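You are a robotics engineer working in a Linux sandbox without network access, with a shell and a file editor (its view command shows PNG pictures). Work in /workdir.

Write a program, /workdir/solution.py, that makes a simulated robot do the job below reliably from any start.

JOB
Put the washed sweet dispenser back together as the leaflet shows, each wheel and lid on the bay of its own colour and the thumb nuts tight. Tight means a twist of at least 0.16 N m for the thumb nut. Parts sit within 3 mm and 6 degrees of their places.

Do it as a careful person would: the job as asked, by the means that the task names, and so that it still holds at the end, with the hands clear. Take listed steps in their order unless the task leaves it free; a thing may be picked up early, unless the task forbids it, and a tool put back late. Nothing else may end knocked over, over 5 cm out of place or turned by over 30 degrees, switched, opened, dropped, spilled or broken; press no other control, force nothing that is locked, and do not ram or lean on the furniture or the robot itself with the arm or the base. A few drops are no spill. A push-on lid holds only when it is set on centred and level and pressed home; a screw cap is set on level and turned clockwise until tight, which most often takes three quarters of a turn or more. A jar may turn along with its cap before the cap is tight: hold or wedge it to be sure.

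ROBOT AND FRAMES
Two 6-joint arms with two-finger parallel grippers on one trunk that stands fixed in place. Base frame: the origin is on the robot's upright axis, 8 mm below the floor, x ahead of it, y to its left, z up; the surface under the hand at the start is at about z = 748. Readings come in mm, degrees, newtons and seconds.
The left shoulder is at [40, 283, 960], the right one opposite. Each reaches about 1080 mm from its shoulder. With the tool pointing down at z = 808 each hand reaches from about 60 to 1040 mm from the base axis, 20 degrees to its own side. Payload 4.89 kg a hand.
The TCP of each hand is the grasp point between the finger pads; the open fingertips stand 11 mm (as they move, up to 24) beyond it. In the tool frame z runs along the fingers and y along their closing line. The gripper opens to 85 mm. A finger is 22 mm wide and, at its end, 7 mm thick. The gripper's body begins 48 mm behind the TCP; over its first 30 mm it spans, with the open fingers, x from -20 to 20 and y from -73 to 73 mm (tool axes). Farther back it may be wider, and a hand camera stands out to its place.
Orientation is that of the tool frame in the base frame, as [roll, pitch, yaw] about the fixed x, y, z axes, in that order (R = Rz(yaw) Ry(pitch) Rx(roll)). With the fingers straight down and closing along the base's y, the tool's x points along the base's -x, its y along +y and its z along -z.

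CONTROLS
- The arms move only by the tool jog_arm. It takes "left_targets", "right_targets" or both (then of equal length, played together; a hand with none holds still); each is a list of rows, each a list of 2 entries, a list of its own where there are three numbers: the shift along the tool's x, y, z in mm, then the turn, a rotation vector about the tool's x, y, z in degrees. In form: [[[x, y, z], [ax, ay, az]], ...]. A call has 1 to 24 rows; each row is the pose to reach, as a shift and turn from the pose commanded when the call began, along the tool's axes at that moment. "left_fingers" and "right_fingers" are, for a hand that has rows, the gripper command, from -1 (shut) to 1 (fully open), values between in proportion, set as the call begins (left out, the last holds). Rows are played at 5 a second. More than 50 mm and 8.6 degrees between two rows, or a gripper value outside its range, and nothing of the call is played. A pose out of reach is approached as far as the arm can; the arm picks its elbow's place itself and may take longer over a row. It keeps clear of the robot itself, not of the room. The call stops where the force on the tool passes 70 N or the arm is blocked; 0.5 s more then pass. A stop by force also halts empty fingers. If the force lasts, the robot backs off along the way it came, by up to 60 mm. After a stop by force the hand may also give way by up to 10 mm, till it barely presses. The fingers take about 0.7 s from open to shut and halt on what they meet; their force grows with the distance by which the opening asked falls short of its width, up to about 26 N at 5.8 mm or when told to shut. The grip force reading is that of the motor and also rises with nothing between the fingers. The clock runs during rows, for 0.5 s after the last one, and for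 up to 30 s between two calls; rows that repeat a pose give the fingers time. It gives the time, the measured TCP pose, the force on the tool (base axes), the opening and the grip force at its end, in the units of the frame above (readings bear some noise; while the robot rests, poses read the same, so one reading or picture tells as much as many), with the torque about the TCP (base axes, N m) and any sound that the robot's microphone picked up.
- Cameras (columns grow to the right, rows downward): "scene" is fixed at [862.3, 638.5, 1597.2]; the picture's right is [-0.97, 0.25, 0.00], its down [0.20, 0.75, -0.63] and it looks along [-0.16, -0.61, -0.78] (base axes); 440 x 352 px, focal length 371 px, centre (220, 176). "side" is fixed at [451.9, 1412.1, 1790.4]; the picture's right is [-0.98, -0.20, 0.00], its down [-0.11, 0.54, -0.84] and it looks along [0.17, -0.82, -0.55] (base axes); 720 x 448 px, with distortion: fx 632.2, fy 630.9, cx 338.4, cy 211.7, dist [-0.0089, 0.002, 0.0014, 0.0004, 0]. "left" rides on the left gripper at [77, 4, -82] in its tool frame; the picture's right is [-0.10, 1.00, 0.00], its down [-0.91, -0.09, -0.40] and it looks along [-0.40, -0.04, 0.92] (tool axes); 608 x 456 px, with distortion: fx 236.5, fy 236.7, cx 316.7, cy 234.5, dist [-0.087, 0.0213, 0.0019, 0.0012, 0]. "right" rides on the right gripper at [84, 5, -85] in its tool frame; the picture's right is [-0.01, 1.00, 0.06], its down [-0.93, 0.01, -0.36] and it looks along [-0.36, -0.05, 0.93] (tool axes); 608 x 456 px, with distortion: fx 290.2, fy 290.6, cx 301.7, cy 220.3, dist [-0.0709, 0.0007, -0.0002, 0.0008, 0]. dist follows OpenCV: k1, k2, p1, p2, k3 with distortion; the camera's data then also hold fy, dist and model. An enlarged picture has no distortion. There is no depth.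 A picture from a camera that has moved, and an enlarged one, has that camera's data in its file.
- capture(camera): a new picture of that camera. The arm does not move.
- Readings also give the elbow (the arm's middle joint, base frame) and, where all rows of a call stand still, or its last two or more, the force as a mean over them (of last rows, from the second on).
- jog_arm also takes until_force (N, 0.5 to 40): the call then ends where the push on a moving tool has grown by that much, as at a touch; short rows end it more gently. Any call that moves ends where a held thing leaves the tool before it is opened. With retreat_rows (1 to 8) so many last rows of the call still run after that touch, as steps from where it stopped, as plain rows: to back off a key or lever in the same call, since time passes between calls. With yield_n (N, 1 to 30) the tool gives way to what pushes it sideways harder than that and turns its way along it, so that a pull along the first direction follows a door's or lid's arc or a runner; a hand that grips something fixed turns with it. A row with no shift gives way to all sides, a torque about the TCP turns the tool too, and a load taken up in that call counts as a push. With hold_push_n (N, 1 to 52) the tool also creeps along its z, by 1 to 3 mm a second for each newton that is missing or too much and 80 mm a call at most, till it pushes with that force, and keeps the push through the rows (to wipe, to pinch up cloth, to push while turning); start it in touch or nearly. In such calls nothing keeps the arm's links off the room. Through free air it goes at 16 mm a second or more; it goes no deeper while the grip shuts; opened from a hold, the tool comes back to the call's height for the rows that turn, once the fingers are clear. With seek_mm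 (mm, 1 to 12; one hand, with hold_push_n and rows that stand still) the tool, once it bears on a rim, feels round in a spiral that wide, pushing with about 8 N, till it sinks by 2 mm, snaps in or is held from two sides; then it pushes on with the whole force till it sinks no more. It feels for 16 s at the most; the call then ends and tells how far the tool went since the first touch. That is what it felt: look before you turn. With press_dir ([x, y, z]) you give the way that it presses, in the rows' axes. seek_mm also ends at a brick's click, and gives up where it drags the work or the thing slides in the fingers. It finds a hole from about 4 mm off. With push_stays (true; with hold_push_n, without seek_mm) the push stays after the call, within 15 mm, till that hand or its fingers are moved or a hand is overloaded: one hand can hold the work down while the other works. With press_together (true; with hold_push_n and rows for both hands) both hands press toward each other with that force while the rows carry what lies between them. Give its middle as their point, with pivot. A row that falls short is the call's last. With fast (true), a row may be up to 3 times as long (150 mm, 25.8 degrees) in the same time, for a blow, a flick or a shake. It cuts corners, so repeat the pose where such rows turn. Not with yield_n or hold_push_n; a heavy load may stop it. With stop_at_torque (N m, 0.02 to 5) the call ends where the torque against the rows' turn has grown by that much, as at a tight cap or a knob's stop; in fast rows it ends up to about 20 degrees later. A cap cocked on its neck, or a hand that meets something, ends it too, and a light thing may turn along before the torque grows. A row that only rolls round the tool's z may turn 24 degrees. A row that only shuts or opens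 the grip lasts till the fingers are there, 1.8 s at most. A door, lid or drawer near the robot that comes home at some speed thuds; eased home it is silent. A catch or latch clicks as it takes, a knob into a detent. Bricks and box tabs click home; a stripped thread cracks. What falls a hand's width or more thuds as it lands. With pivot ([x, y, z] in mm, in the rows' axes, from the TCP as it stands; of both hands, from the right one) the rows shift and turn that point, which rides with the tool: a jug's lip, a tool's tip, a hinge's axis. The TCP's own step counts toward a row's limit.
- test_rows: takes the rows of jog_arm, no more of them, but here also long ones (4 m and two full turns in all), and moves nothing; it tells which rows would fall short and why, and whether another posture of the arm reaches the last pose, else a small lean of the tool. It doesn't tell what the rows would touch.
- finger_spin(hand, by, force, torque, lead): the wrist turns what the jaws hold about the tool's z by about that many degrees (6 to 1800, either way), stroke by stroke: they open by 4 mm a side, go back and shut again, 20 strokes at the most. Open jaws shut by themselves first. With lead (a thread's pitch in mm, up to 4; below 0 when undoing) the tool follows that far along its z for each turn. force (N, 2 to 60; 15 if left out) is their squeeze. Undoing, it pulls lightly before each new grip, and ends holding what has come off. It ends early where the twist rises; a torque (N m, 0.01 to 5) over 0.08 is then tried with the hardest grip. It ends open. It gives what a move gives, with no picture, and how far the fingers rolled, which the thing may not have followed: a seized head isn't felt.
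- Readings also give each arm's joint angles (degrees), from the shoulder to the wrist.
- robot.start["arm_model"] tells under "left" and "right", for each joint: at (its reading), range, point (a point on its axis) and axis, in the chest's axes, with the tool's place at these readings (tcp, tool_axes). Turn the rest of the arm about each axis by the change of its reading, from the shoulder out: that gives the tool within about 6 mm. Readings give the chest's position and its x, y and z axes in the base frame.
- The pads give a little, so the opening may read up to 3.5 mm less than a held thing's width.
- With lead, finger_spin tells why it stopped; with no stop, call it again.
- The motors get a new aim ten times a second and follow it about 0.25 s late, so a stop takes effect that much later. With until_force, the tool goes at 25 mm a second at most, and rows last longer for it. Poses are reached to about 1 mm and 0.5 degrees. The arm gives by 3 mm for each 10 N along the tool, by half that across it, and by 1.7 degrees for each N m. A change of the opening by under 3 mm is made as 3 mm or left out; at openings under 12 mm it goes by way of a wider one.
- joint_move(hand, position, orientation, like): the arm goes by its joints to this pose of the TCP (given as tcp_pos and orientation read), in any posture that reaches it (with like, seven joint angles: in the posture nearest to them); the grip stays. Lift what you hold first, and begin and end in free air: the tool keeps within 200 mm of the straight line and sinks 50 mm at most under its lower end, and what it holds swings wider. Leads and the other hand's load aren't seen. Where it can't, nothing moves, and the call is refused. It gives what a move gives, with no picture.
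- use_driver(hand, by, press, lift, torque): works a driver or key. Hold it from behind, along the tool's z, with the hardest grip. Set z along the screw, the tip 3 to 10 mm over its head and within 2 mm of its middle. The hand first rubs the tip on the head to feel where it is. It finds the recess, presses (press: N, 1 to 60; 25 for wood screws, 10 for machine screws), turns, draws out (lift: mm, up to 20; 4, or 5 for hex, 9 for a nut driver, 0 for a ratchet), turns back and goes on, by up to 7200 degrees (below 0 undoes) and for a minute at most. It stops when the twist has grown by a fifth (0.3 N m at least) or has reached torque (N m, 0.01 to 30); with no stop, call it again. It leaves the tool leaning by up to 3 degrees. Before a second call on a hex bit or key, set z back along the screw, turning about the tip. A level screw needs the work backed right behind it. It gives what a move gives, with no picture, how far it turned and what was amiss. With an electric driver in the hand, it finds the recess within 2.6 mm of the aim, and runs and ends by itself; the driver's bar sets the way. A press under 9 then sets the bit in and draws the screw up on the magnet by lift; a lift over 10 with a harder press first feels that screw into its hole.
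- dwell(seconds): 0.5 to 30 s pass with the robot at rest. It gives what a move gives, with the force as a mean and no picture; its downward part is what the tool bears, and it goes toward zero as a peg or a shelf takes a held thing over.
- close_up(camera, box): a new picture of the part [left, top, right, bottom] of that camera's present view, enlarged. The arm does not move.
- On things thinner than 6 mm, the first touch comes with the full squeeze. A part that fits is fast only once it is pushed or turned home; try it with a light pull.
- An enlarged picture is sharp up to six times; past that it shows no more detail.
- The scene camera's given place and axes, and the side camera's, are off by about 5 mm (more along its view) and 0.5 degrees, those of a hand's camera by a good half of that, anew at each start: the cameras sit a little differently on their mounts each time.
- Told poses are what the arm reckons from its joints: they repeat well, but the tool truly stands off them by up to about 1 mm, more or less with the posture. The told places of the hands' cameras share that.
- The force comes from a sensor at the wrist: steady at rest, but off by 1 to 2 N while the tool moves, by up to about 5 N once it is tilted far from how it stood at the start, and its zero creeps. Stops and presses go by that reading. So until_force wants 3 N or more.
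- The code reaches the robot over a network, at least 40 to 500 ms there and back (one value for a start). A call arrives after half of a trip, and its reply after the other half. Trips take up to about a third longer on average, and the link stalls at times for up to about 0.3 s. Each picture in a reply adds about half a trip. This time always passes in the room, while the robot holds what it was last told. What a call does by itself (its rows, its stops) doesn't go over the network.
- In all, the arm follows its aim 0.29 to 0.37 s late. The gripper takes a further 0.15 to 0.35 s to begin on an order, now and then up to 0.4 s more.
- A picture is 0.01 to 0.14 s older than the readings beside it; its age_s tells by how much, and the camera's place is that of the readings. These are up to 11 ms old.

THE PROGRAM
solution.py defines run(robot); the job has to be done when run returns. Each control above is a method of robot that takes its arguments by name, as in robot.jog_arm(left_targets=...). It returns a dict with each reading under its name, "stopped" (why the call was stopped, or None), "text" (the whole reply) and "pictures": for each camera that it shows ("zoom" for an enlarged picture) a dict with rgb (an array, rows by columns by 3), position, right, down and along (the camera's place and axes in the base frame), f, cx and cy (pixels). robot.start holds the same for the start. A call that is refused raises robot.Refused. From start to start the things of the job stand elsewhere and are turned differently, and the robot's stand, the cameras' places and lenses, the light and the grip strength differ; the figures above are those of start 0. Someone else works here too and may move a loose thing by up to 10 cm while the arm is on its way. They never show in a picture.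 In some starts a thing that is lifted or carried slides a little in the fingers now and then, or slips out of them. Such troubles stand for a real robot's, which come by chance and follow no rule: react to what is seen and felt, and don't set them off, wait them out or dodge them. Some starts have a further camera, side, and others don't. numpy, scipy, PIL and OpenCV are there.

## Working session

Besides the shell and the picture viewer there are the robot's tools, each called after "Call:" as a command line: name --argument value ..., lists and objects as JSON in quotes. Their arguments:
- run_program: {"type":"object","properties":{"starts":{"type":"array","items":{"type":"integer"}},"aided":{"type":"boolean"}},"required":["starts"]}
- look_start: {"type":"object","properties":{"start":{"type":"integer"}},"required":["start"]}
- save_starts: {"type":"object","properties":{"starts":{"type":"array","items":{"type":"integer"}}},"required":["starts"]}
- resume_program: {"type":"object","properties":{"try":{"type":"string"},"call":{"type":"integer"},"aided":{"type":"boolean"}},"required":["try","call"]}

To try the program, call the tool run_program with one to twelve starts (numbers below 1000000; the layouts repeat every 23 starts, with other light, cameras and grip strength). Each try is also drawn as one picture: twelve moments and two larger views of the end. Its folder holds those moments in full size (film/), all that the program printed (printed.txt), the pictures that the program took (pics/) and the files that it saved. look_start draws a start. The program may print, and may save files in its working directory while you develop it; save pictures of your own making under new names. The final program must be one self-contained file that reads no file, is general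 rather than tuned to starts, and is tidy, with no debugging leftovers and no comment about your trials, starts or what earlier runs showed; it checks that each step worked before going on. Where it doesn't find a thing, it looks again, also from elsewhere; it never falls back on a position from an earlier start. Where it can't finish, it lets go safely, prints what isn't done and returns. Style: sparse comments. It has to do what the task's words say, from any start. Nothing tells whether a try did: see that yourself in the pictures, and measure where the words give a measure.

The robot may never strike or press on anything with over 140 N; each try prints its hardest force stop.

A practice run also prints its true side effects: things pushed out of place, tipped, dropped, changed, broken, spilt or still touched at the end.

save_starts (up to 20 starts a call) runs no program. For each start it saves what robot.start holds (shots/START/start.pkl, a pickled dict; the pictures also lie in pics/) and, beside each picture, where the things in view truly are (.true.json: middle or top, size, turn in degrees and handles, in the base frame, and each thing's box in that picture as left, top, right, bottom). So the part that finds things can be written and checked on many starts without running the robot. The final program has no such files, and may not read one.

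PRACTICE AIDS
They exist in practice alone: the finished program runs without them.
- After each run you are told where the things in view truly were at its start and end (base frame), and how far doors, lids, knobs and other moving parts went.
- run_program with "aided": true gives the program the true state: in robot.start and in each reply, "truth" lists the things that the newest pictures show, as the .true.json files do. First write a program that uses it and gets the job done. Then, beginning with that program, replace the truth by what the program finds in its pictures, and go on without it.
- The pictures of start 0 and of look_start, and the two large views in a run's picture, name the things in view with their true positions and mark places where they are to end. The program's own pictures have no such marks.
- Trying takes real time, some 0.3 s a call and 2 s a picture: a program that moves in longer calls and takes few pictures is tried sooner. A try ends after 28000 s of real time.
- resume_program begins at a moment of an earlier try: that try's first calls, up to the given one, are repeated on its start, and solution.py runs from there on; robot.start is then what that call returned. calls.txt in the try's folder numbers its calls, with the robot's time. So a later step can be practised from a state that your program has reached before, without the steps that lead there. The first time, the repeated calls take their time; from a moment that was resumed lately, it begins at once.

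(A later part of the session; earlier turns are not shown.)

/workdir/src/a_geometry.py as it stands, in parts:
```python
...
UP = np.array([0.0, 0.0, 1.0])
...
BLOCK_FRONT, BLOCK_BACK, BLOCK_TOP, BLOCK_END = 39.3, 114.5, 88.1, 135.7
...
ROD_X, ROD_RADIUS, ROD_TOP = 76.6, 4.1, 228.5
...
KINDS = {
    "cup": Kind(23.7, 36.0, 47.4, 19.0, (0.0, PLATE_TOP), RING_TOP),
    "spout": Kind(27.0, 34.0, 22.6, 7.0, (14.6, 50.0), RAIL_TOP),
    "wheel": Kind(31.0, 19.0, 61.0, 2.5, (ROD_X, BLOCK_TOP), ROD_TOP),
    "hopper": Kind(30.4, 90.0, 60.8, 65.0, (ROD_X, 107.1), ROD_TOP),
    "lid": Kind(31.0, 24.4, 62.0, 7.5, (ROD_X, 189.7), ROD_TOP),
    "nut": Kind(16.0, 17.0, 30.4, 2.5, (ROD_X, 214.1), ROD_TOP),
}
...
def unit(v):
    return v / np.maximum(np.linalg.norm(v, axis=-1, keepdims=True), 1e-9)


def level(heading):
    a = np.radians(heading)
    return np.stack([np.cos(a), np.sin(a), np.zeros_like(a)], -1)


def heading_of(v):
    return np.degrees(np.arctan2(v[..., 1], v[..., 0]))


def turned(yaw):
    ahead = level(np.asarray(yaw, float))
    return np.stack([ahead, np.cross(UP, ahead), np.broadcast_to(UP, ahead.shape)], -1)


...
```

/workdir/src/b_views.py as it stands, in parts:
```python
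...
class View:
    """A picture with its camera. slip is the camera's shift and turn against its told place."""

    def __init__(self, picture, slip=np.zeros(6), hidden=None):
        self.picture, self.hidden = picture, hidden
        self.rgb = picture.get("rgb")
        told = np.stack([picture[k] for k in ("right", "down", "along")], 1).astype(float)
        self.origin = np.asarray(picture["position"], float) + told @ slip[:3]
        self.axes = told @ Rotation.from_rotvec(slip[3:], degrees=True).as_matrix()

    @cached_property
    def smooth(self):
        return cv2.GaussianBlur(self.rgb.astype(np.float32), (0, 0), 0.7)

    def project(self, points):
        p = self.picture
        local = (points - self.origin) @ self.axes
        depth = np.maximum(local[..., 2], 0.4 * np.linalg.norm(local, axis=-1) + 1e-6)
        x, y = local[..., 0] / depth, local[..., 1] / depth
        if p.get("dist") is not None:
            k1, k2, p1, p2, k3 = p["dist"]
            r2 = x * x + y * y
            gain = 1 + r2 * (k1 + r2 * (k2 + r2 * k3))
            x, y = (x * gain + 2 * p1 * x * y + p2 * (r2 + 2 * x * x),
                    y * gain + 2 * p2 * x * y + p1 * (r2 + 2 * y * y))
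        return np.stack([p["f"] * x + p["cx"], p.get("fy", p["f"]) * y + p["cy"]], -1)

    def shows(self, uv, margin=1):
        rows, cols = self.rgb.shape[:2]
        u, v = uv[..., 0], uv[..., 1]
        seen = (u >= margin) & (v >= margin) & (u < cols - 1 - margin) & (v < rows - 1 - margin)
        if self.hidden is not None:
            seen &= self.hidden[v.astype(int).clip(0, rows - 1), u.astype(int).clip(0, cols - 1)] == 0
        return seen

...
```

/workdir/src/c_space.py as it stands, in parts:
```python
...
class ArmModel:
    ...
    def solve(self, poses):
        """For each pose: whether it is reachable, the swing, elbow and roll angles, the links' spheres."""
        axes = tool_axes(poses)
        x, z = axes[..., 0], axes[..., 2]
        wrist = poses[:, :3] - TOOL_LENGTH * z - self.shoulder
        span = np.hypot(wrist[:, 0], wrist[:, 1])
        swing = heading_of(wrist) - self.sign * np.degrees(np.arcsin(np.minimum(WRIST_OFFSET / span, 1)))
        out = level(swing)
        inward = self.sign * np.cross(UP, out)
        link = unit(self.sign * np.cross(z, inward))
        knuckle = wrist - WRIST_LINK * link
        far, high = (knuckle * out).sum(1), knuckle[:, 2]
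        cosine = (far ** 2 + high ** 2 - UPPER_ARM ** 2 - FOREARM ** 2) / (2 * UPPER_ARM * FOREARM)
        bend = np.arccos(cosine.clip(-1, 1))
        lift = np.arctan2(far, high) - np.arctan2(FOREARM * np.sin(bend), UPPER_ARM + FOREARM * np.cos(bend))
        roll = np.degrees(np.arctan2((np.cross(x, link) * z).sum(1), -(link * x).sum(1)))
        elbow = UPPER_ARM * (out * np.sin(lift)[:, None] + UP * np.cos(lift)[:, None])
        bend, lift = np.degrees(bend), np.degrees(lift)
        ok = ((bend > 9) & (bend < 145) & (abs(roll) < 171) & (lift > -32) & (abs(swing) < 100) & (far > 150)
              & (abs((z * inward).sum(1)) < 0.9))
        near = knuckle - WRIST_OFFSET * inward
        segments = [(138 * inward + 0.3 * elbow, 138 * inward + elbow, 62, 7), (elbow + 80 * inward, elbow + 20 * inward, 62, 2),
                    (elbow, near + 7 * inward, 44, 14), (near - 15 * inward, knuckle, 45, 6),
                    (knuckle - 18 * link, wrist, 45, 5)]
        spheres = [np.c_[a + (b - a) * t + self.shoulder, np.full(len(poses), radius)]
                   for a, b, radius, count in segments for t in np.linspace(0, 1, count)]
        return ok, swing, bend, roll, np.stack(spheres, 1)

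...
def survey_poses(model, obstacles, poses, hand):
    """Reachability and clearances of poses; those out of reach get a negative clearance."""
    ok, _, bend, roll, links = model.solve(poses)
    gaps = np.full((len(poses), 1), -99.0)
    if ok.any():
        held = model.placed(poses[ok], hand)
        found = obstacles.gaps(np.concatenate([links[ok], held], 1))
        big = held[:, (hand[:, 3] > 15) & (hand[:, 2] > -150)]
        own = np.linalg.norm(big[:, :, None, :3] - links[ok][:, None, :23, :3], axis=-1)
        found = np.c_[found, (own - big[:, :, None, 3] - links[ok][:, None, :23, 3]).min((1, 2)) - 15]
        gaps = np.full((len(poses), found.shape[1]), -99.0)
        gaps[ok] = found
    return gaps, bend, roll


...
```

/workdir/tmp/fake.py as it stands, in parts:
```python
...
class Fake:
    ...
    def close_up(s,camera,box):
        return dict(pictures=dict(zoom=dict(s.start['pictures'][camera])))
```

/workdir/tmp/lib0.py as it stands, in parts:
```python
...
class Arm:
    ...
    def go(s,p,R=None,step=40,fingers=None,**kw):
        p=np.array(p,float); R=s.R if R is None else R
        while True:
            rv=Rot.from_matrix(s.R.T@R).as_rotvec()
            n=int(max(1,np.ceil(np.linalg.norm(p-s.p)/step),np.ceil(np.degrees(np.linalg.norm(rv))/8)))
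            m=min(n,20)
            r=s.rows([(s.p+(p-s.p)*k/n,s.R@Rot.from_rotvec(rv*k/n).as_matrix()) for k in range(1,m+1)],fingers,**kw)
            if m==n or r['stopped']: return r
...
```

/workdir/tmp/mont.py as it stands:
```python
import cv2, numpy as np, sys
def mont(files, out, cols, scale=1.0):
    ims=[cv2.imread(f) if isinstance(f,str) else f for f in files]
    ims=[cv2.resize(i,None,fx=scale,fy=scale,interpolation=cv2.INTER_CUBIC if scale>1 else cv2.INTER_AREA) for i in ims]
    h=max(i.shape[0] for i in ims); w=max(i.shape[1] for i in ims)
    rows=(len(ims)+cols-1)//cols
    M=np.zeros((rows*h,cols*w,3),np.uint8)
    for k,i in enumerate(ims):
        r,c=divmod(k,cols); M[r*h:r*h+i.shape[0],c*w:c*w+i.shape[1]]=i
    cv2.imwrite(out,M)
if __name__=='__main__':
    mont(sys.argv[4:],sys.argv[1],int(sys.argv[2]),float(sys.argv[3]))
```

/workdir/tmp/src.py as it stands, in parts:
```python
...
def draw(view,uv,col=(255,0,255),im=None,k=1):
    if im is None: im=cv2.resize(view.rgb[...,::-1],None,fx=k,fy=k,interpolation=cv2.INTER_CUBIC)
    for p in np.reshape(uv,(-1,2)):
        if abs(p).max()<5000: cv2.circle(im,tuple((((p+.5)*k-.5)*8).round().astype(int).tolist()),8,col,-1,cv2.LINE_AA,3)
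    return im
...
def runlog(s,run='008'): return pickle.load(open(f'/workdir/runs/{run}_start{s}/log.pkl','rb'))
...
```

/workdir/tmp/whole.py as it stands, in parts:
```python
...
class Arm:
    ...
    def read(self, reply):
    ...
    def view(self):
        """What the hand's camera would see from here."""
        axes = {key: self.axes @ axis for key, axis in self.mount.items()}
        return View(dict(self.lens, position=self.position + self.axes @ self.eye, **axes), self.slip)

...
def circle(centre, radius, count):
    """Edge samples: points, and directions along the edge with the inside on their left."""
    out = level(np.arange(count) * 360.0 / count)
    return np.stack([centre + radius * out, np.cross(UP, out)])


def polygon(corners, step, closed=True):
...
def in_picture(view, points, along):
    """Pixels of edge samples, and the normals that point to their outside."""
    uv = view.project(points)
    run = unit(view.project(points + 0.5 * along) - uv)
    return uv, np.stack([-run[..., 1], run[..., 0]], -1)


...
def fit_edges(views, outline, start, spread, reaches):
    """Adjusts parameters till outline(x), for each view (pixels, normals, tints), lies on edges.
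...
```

```bash
cd /workdir && cat tmp/lib0.py > solution.py && cat >> solution.py <<'E'
def short(r): 
    t=r['text']; return ' | '.join(l for l in t.split('\n') if ':' not in l or 'stop' in l)[:300]
def run(robot):
    A=Arm(robot,'right'); print(A.p,A.w,short(robot.start))
    for z in (790,775,768,764,761,761,770,790):
        r=A.go([882.3,-275,z],until_force=5); print(A.p,A.F,short(r))
        if z==761: 
            robot.close_up(camera='side',box=[160,60,460,260]); robot.capture(camera='scene')
E
```

```text
(no output)
```

Call:
resume_program --try "009_start3" --call 109

```text
start 3: the program ran to its end; ended at 239 s after 12 calls; force stops 0; side effects: none; picture: runs/012_start3/film.png
truly, at the start (base frame, mm): catch cup middle [445.0, -558.0, 752.0], turned -44.0 degrees; spout middle [590.0, -733.0, 751.0], turned 134.0 degrees; portion wheel middle [502.0, -656.0, 744.0], turned 132.0 degrees; hopper middle [804.0, -543.0, 778.0], turned 39.0 degrees; hopper lid middle [619.0, -199.0, 746.0], turned 123.0 degrees; catch cup middle [907.0, -395.0, 752.0], turned 102.0 degrees; spout middle [566.0, -341.0, 751.0], turned -121.0 degrees; portion wheel middle [550.0, -590.0, 744.0], turned -29.0 degrees; hopper middle [691.0, -600.0, 778.0], turned -107.0 degrees; hopper lid middle [598.0, -272.0, 746.0], turned -174.0 degrees; catch cup middle [702.0, -707.0, 752.0], turned 120.0 degrees; spout middle [511.0, -334.0, 751.0], turned -114.0 degrees; portion wheel middle [695.0, -115.0, 744.0], turned -135.0 degrees; hopper middle [956.0, -278.0, 778.0], turned -127.0 degrees; hopper lid middle [787.0, -145.0, 746.0], turned 129.0 degrees; thumb nut middle [882.0, -275.0, 743.0], turned 161.0 degrees
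truly, at the end (base frame, mm): catch cup middle [649.0, -392.0, 760.0], turned -40.0 degrees; spout middle [590.0, -733.0, 751.0], turned 134.0 degrees; portion wheel middle [502.0, -656.0, 744.0], turned 132.0 degrees; hopper middle [804.0, -543.0, 778.0], turned 39.0 degrees; hopper lid middle [619.0, -199.0, 746.0], turned 123.0 degrees; catch cup middle [907.0, -395.0, 752.0], turned 102.0 degrees; spout middle [566.0, -341.0, 751.0], turned -121.0 degrees; portion wheel middle [550.0, -590.0, 744.0], turned -29.0 degrees; hopper middle [691.0, -600.0, 778.0], turned -107.0 degrees; hopper lid middle [704.0, -440.0, 930.0], turned -173.0 degrees; catch cup middle [702.0, -707.0, 752.0], turned 120.0 degrees; spout middle [648.0, -392.0, 768.0], turned -66.0 degrees; portion wheel middle [705.0, -440.0, 830.0], turned -160.0 degrees; hopper middle [705.0, -440.0, 882.0], turned -122.0 degrees; hopper lid middle [787.0, -145.0, 746.0], turned 129.0 degrees; thumb nut middle [882.0, -275.0, 743.0], turned 161.0 degrees
[ 882.3 -275.   815.2] 46.0 
[ 882.2 -275.   790.3] [0.2 0.4 0.3] 
[ 882.3 -275.   774.9] [ 0.5 -0.2  0.8] 
[ 882.5 -275.   767.9] [-0.4  0.1  0.1] 
[ 882.5 -275.1  763.7] [0.2 0.4 0.1] 
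[ 882.5 -274.8  761.6] [-0.4  0.  -0.2] 
[ 881.6 -274.9  760.6] [ 0.1 -0.3  0. ] 
[ 882.2 -276.   769.7] [0.4 0.  0.7] 
[ 882.6 -274.7  790.2] [-0.2  0.4 -0.1]
```

```bash
cd /workdir && ls runs/012_start3/pics; python3 tmp/mont.py tmp/a.png 2 1.0 runs/012_start3/pics/*_zoom.png
```

```text
143_zoom.json
143_zoom.png
144_scene.json
144_scene.png
146_zoom.json
146_zoom.png
147_scene.json
147_scene.png
```

View /workdir/tmp/a.png

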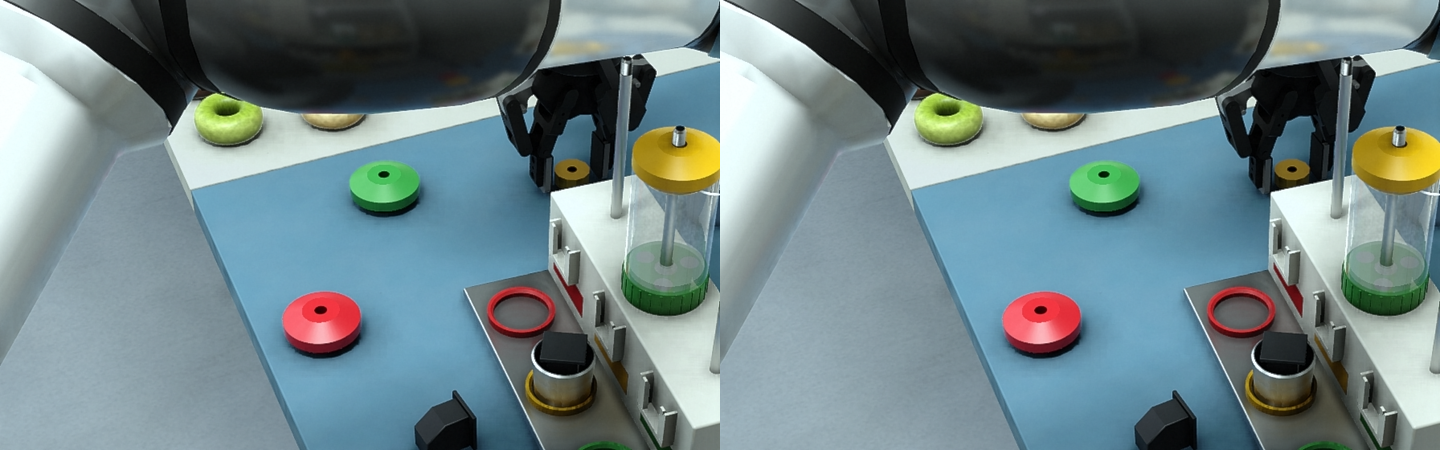

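```bash
cd /workdir && python3 - <<'E'
p='/workdir/src/c_space.py'; s=open(p).read()
s=s.replace("(elbow, near + 7 * inward, 44, 14), (near - 15 * inward, knuckle, 45, 6),\n                    (knuckle - 18 * link, wrist, 45, 5)]",
"(elbow + 20 * inward, near + 15 * inward, 57, 14), (near - 10 * inward, knuckle, 55, 6),\n                    (knuckle - 15 * link, wrist, 52, 5)]")
s=s.replace("links[ok][:, None, :23, 3]).min((1, 2)) - 15]","links[ok][:, None, :23, 3]).min((1, 2))]")
open(p,'w').write(s)
p='/workdir/src/a_geometry.py'; s=open(p).read()
s=s.replace("(14.6, 50.0)","(14.0, 52.8)").replace("(ROD_X, BLOCK_TOP)","(ROD_X, 89.0)").replace("(ROD_X, 107.1)","(ROD_X, 108.0)").replace("(ROD_X, 189.7)","(ROD_X, 191.0)").replace("(ROD_X, 214.1)","(ROD_X, 215.6)")
open(p,'w').write(s)
p='/workdir/src/b_views.py'; s=open(p).read()
s=s.replace('''    def project(self, points):''','''    @cached_property
    def grain(self):
        """At each pixel a complex number: twice the edge's angle, and a length near 1 for any clear edge."""
        slope = cv2.Sobel(self.smooth, -1, 1, 0) + 1j * cv2.Sobel(self.smooth, -1, 0, 1)
        power = (abs(slope) ** 2).sum(-1)
        return (slope ** 2).sum(-1) / (power + 5 * np.median(power) + 200)

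    def project(self, points):''',1)
open(p,'w').write(s)
E
cat > src/f_parts.py <<'E'
# ---------------------------------------------------------------- seeing the parts

# Outer profiles (radius, z) of the round parts, from the rim of the lower hole to that of the upper.
PROFILES = {
    "cup": [(21.3, 0), (23.7, 36), (21.0, 36)],
    "wheel": [(8.2, 0), (30.4, 0), (30.4, 19), (8.2, 19)],
    "hopper": [(30.4, 0), (30.4, 90), (27.2, 90)],
    "lid": [(8.0, 0), (26.3, 0), (26.3, 7.4), (31.0, 7.4), (31.0, 17.4), (14.5, 24.4), (4.8, 24.4)],
    "nut": [(6.0, 0), (9.6, 0), (9.6, 5), (15.2, 5), (15.2, 17), (4.2, 17)],
}
# The spout is two prisms along y: (outline in x and z, half width).
SPOUT = [([(21.5, 0), (24.5, 0), (24.5, 34), (21.5, 34)], 16.5),
         ([(-13.5, 0), (21.5, 0), (21.5, 31.5), (4.5, 31.5), (-13.5, 19)], 11.2)]


def inside(kind, points):
    x, y, z = np.moveaxis(points, -1, 0)
    if kind == "spout":
        return np.any([(abs(y) < half) & np.all([(c - a) * (z - b) > (d - b) * (x - a) for (a, b), (c, d) in zip(side, side[1:] + side)], 0)
                       for side, half in SPOUT], 0)
    r = np.hypot(x, y)
    return np.any([(z > z0) & (z < z1) & (r < r0 + (r1 - r0) * (z - z0) / (z1 - z0) - 0.1)
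                   for (r0, z0), (r1, z1) in zip(PROFILES[kind], PROFILES[kind][1:]) if z1 > z0], 0)


def part_edges(kind, eye, step):
    """Samples of the edges that show from eye, all in the part's frame."""
    edges = []
    if kind == "spout":
        for side, half in SPOUT:
            edges += [polygon([(x, y, z) for x, z in side], step) for y in (-half, half)]
            edges += [polygon([(x, -half, z), (x, half, z)], step, False) for x, z in side]
    else:
        profile = PROFILES[kind]
        for r, z in profile:
            if kind == "nut" and r > 10:
                edges.append(polygon(r / np.cos(np.radians(18)) * level(np.arange(18, 360, 36.0)) + z * UP, step))
            else:
                edges.append(circle(z * UP, r, max(12, int(6 * r / step))))
        for (r0, z0), (r1, z1) in zip(profile, profile[1:]):
            grazing = (r0 + (r1 - r0) * (eye[2] - z0) / (z1 - z0)) / (np.hypot(*eye[:2]) + 1e-6) if z1 > z0 and kind != "nut" else 1
            if abs(grazing) < 0.9:
                for out in level(heading_of(eye) + np.degrees(np.arccos(grazing)) * np.array([-1, 1])):
                    edges.append(polygon([r0 * out + z0 * UP, r1 * out + z1 * UP], step, False))
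    if kind == "wheel":
        edges += [circle(18 * out + z * UP, 6.7, max(12, int(40 / step))) for out in level(np.arange(0, 360, 120.0)) for z in (0, 19)]
    if kind == "hopper":
        return np.concatenate(edges + [circle(3 * UP, 4.8, 16)], 1)
    edges = np.concatenate(edges, 1)
    rays = edges[0] + np.geomspace(0.6, 70, 24)[:, None, None] * unit(eye - edges[0])
    return edges[:, ~inside(kind, rays).any(0)]


def edge_support(view, points, along, blur):
    """For each set of edge samples: how well the picture's edges follow them, and the share in view."""
    grain = cv2.GaussianBlur(view.grain.astype(np.complex64).view(np.float32).reshape(*view.grain.shape, 2), (0, 0), blur)
    uv, normal = in_picture(view, points, along)
    shown = view.shows(uv)
    col, row = np.moveaxis(np.where(shown[..., None], uv + 0.5, 0).astype(int), -1, 0)
    a, b = np.moveaxis(normal, -1, 0)
    found = grain[row, col]
    match = (found[..., 0] * (a * a - b * b) + found[..., 1] * 2 * a * b) * shown
    return match.sum(-1) / np.maximum(shown.sum(-1), 1), shown.mean(-1)


def fit_part(views, kind, scale, foot, axes, freedoms, reaches):
    """Refines a part's foot and axes along freedoms (rows of a shift and a turn); gives the share of edges found."""
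    middle = KINDS[kind].height * scale / 2 * UP
    models = [scale * part_edges(kind, (view.origin - foot) @ axes / scale, 2.0) for view in views]

    def placing(x):
        change = x @ freedoms
        moved = Rotation.from_rotvec(change[3:], degrees=True).as_matrix() @ axes
        return foot + change[:3] + (axes - moved) @ middle, moved

    def outline(x):
        origin, frame = placing(x)
        return [(*in_picture(view, origin + points @ frame.T, along @ frame.T), None) for view, (points, along) in zip(views, models)]

    x, share = fit_edges(views, outline, np.zeros(len(freedoms)), np.full(len(freedoms), 5.0), reaches)
    return *placing(x), share


ON_TABLE = np.eye(6)[[0, 1, 5]]


E
cat > tmp/t2.py <<'E'
from src import *
ims=[]
for s in (3,7):
    for sh in runlog(s,'009'):
        tag,kind,pic,hid,slip,foot,yaw,sc=sh[:8]
        v=View(pic,slip,hid if tag=='hover' else None)
        if s==3 and kind=='nut' and tag=='held': continue
        best=None
        for dy in (np.arange(0,120,10.) if kind=='wheel' else np.arange(0,36,6.) if kind=='nut' else [0]):
            ax=turned(yaw+dy); E=sc*part_edges(kind,(v.origin-foot)@ax/sc,2.); q=edge_support(v,foot+E[0]@ax.T,E[1]@ax.T,3)[0]
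            if best is None or q>best[0]: best=(q,ax,dy)
        F=np.eye(6)[[0,1,2,5]] if tag=='hover' else np.r_[np.eye(6)[[0,1,2,5]],[np.r_[0,0,0,sh[9][:,1]]]]
        f,ax,share=fit_part([v],kind,sc,foot,best[1],F,(10,6,3,2))
        print(s,tag,kind,round(best[0],2),best[2],f-foot,Rotation.from_matrix(ax@best[1].T).as_rotvec(degrees=True),round(share,2))
        E=sc*part_edges(kind,(v.origin-f)@ax/sc,2.); v.rgb=(255*(v.rgb/255.)**.6).astype('u1')
        ims.append(draw(v,v.project(f+E[0]@ax.T)))
mont(ims[:12],'tmp/a.png',4,0.8)
E
python3 tmp/t2.py
```

```text
3 hover cup 0.28 0 [ 1.22 -1.   -0.11] [ 0.   0.  -0.3] 0.54
3 held cup 0.15 0 [ 2.3  -2.22  0.28] [-1.04 -1.18 -4.41] 0.56
3 hover spout 0.32 0 [ 2.78 -1.46 -1.25] [ 0.    0.   -0.17] 0.8
3 held spout 0.17 0 [-4.6   5.04  4.94] [-1.32 -1.52 -1.84] 0.46
3 hover wheel 0.47 0.0 [0.03 0.1  2.55] [0.  0.  0.3] 0.76
3 held wheel 0.38 0.0 [-0.78  0.48  3.19] [0.57 0.43 0.38] 0.61
3 hover hopper 0.27 0 [ 1.   -0.3   0.75] [ 0.    0.   -6.33] 0.75
3 held hopper 0.19 0 [ 1.83  0.57 -0.06] [ 0.13 -1.06  0.49] 0.5
3 hover lid 0.55 0 [ 0.43  0.63 -1.25] [0.   0.   0.24] 0.73
3 held lid 0.38 0 [ 0.01  0.7  -0.76] [-0.17 -0.   -1.66] 0.7
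3 hover nut 0.44 0.0 [-0.18 -0.85  2.35] [0.  0.  0.5] 0.51
7 hover cup 0.4 0 [ 0.99  0.16 -0.88] [0.   0.   0.25] 0.5
7 held cup 0.13 0 [-0.46 -1.19 -1.75] [0.16 0.51 1.9 ] 0.51
7 hover spout 0.35 0 [ 2.2  -1.42 -2.16] [0.   0.   0.53] 0.82
7 held spout 0.23 0 [ 3.43 -1.24 -1.62] [-0.12 -0.37 -0.04] 0.64
7 hover wheel 0.36 0.0 [-1.18  1.25  2.13] [0.   0.   0.18] 0.79
7 held wheel 0.32 0.0 [-0.95  0.93  0.86] [-0.31 -0.36  0.14] 0.69
7 hover hopper 0.18 0 [-0.85 -0.99  0.65] [ 0.    0.   -5.98] 0.64
7 held hopper 0.14 0 [-0.7  -1.74  0.34] [-0.54 -0.01 -7.66] 0.53
7 hover lid 0.38 0 [-0.19 -1.21 -0.98] [ 0.   0.  -0.5] 0.8
7 held lid 0.28 0 [ 0.03 -1.23 -0.91] [-0.36 -0.08 -0.11] 0.67
7 hover nut 0.48 6.0 [-0.7   0.47  2.13] [0.   0.   0.98] 0.67
7 held nut 0.18 6.0 [-1.   -0.36  1.48] [-0.29 -0.13 -1.79] 0.62
```

View /workdir/tmp/a.png

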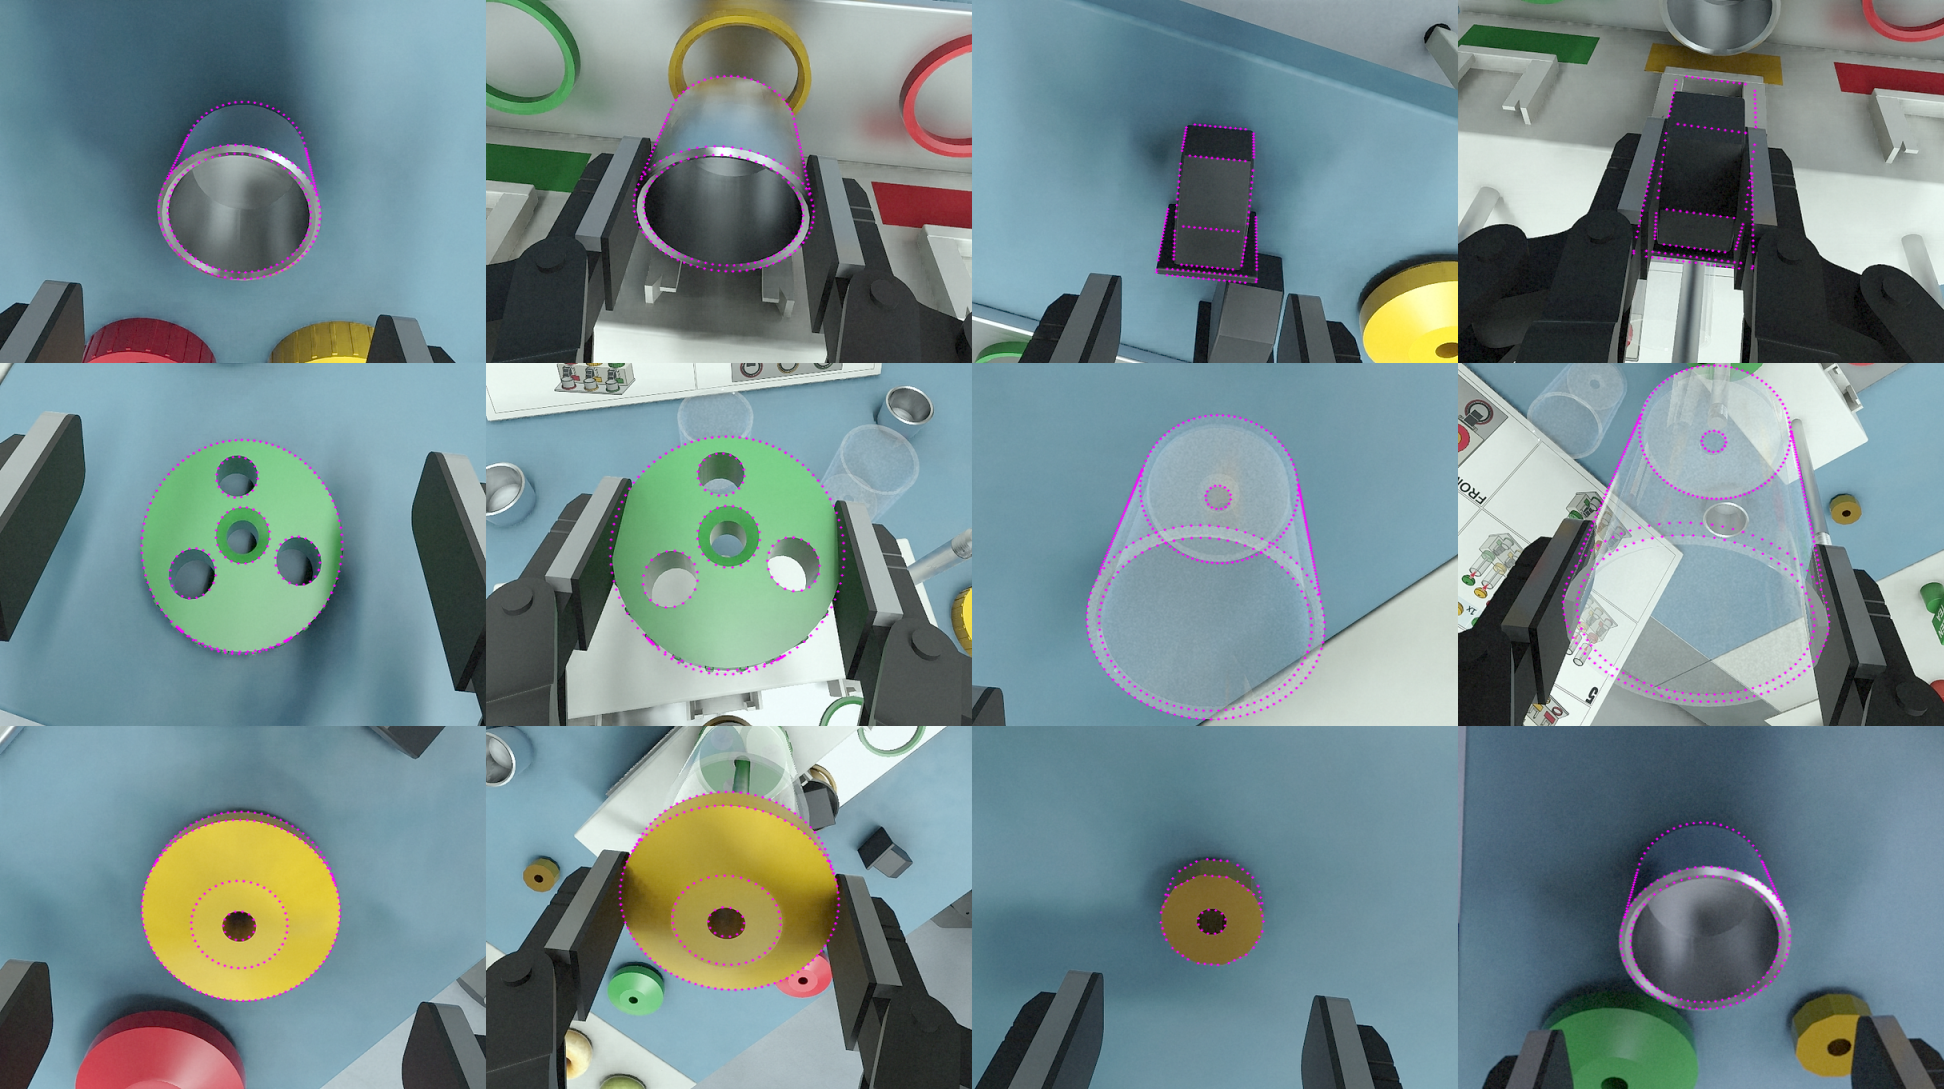

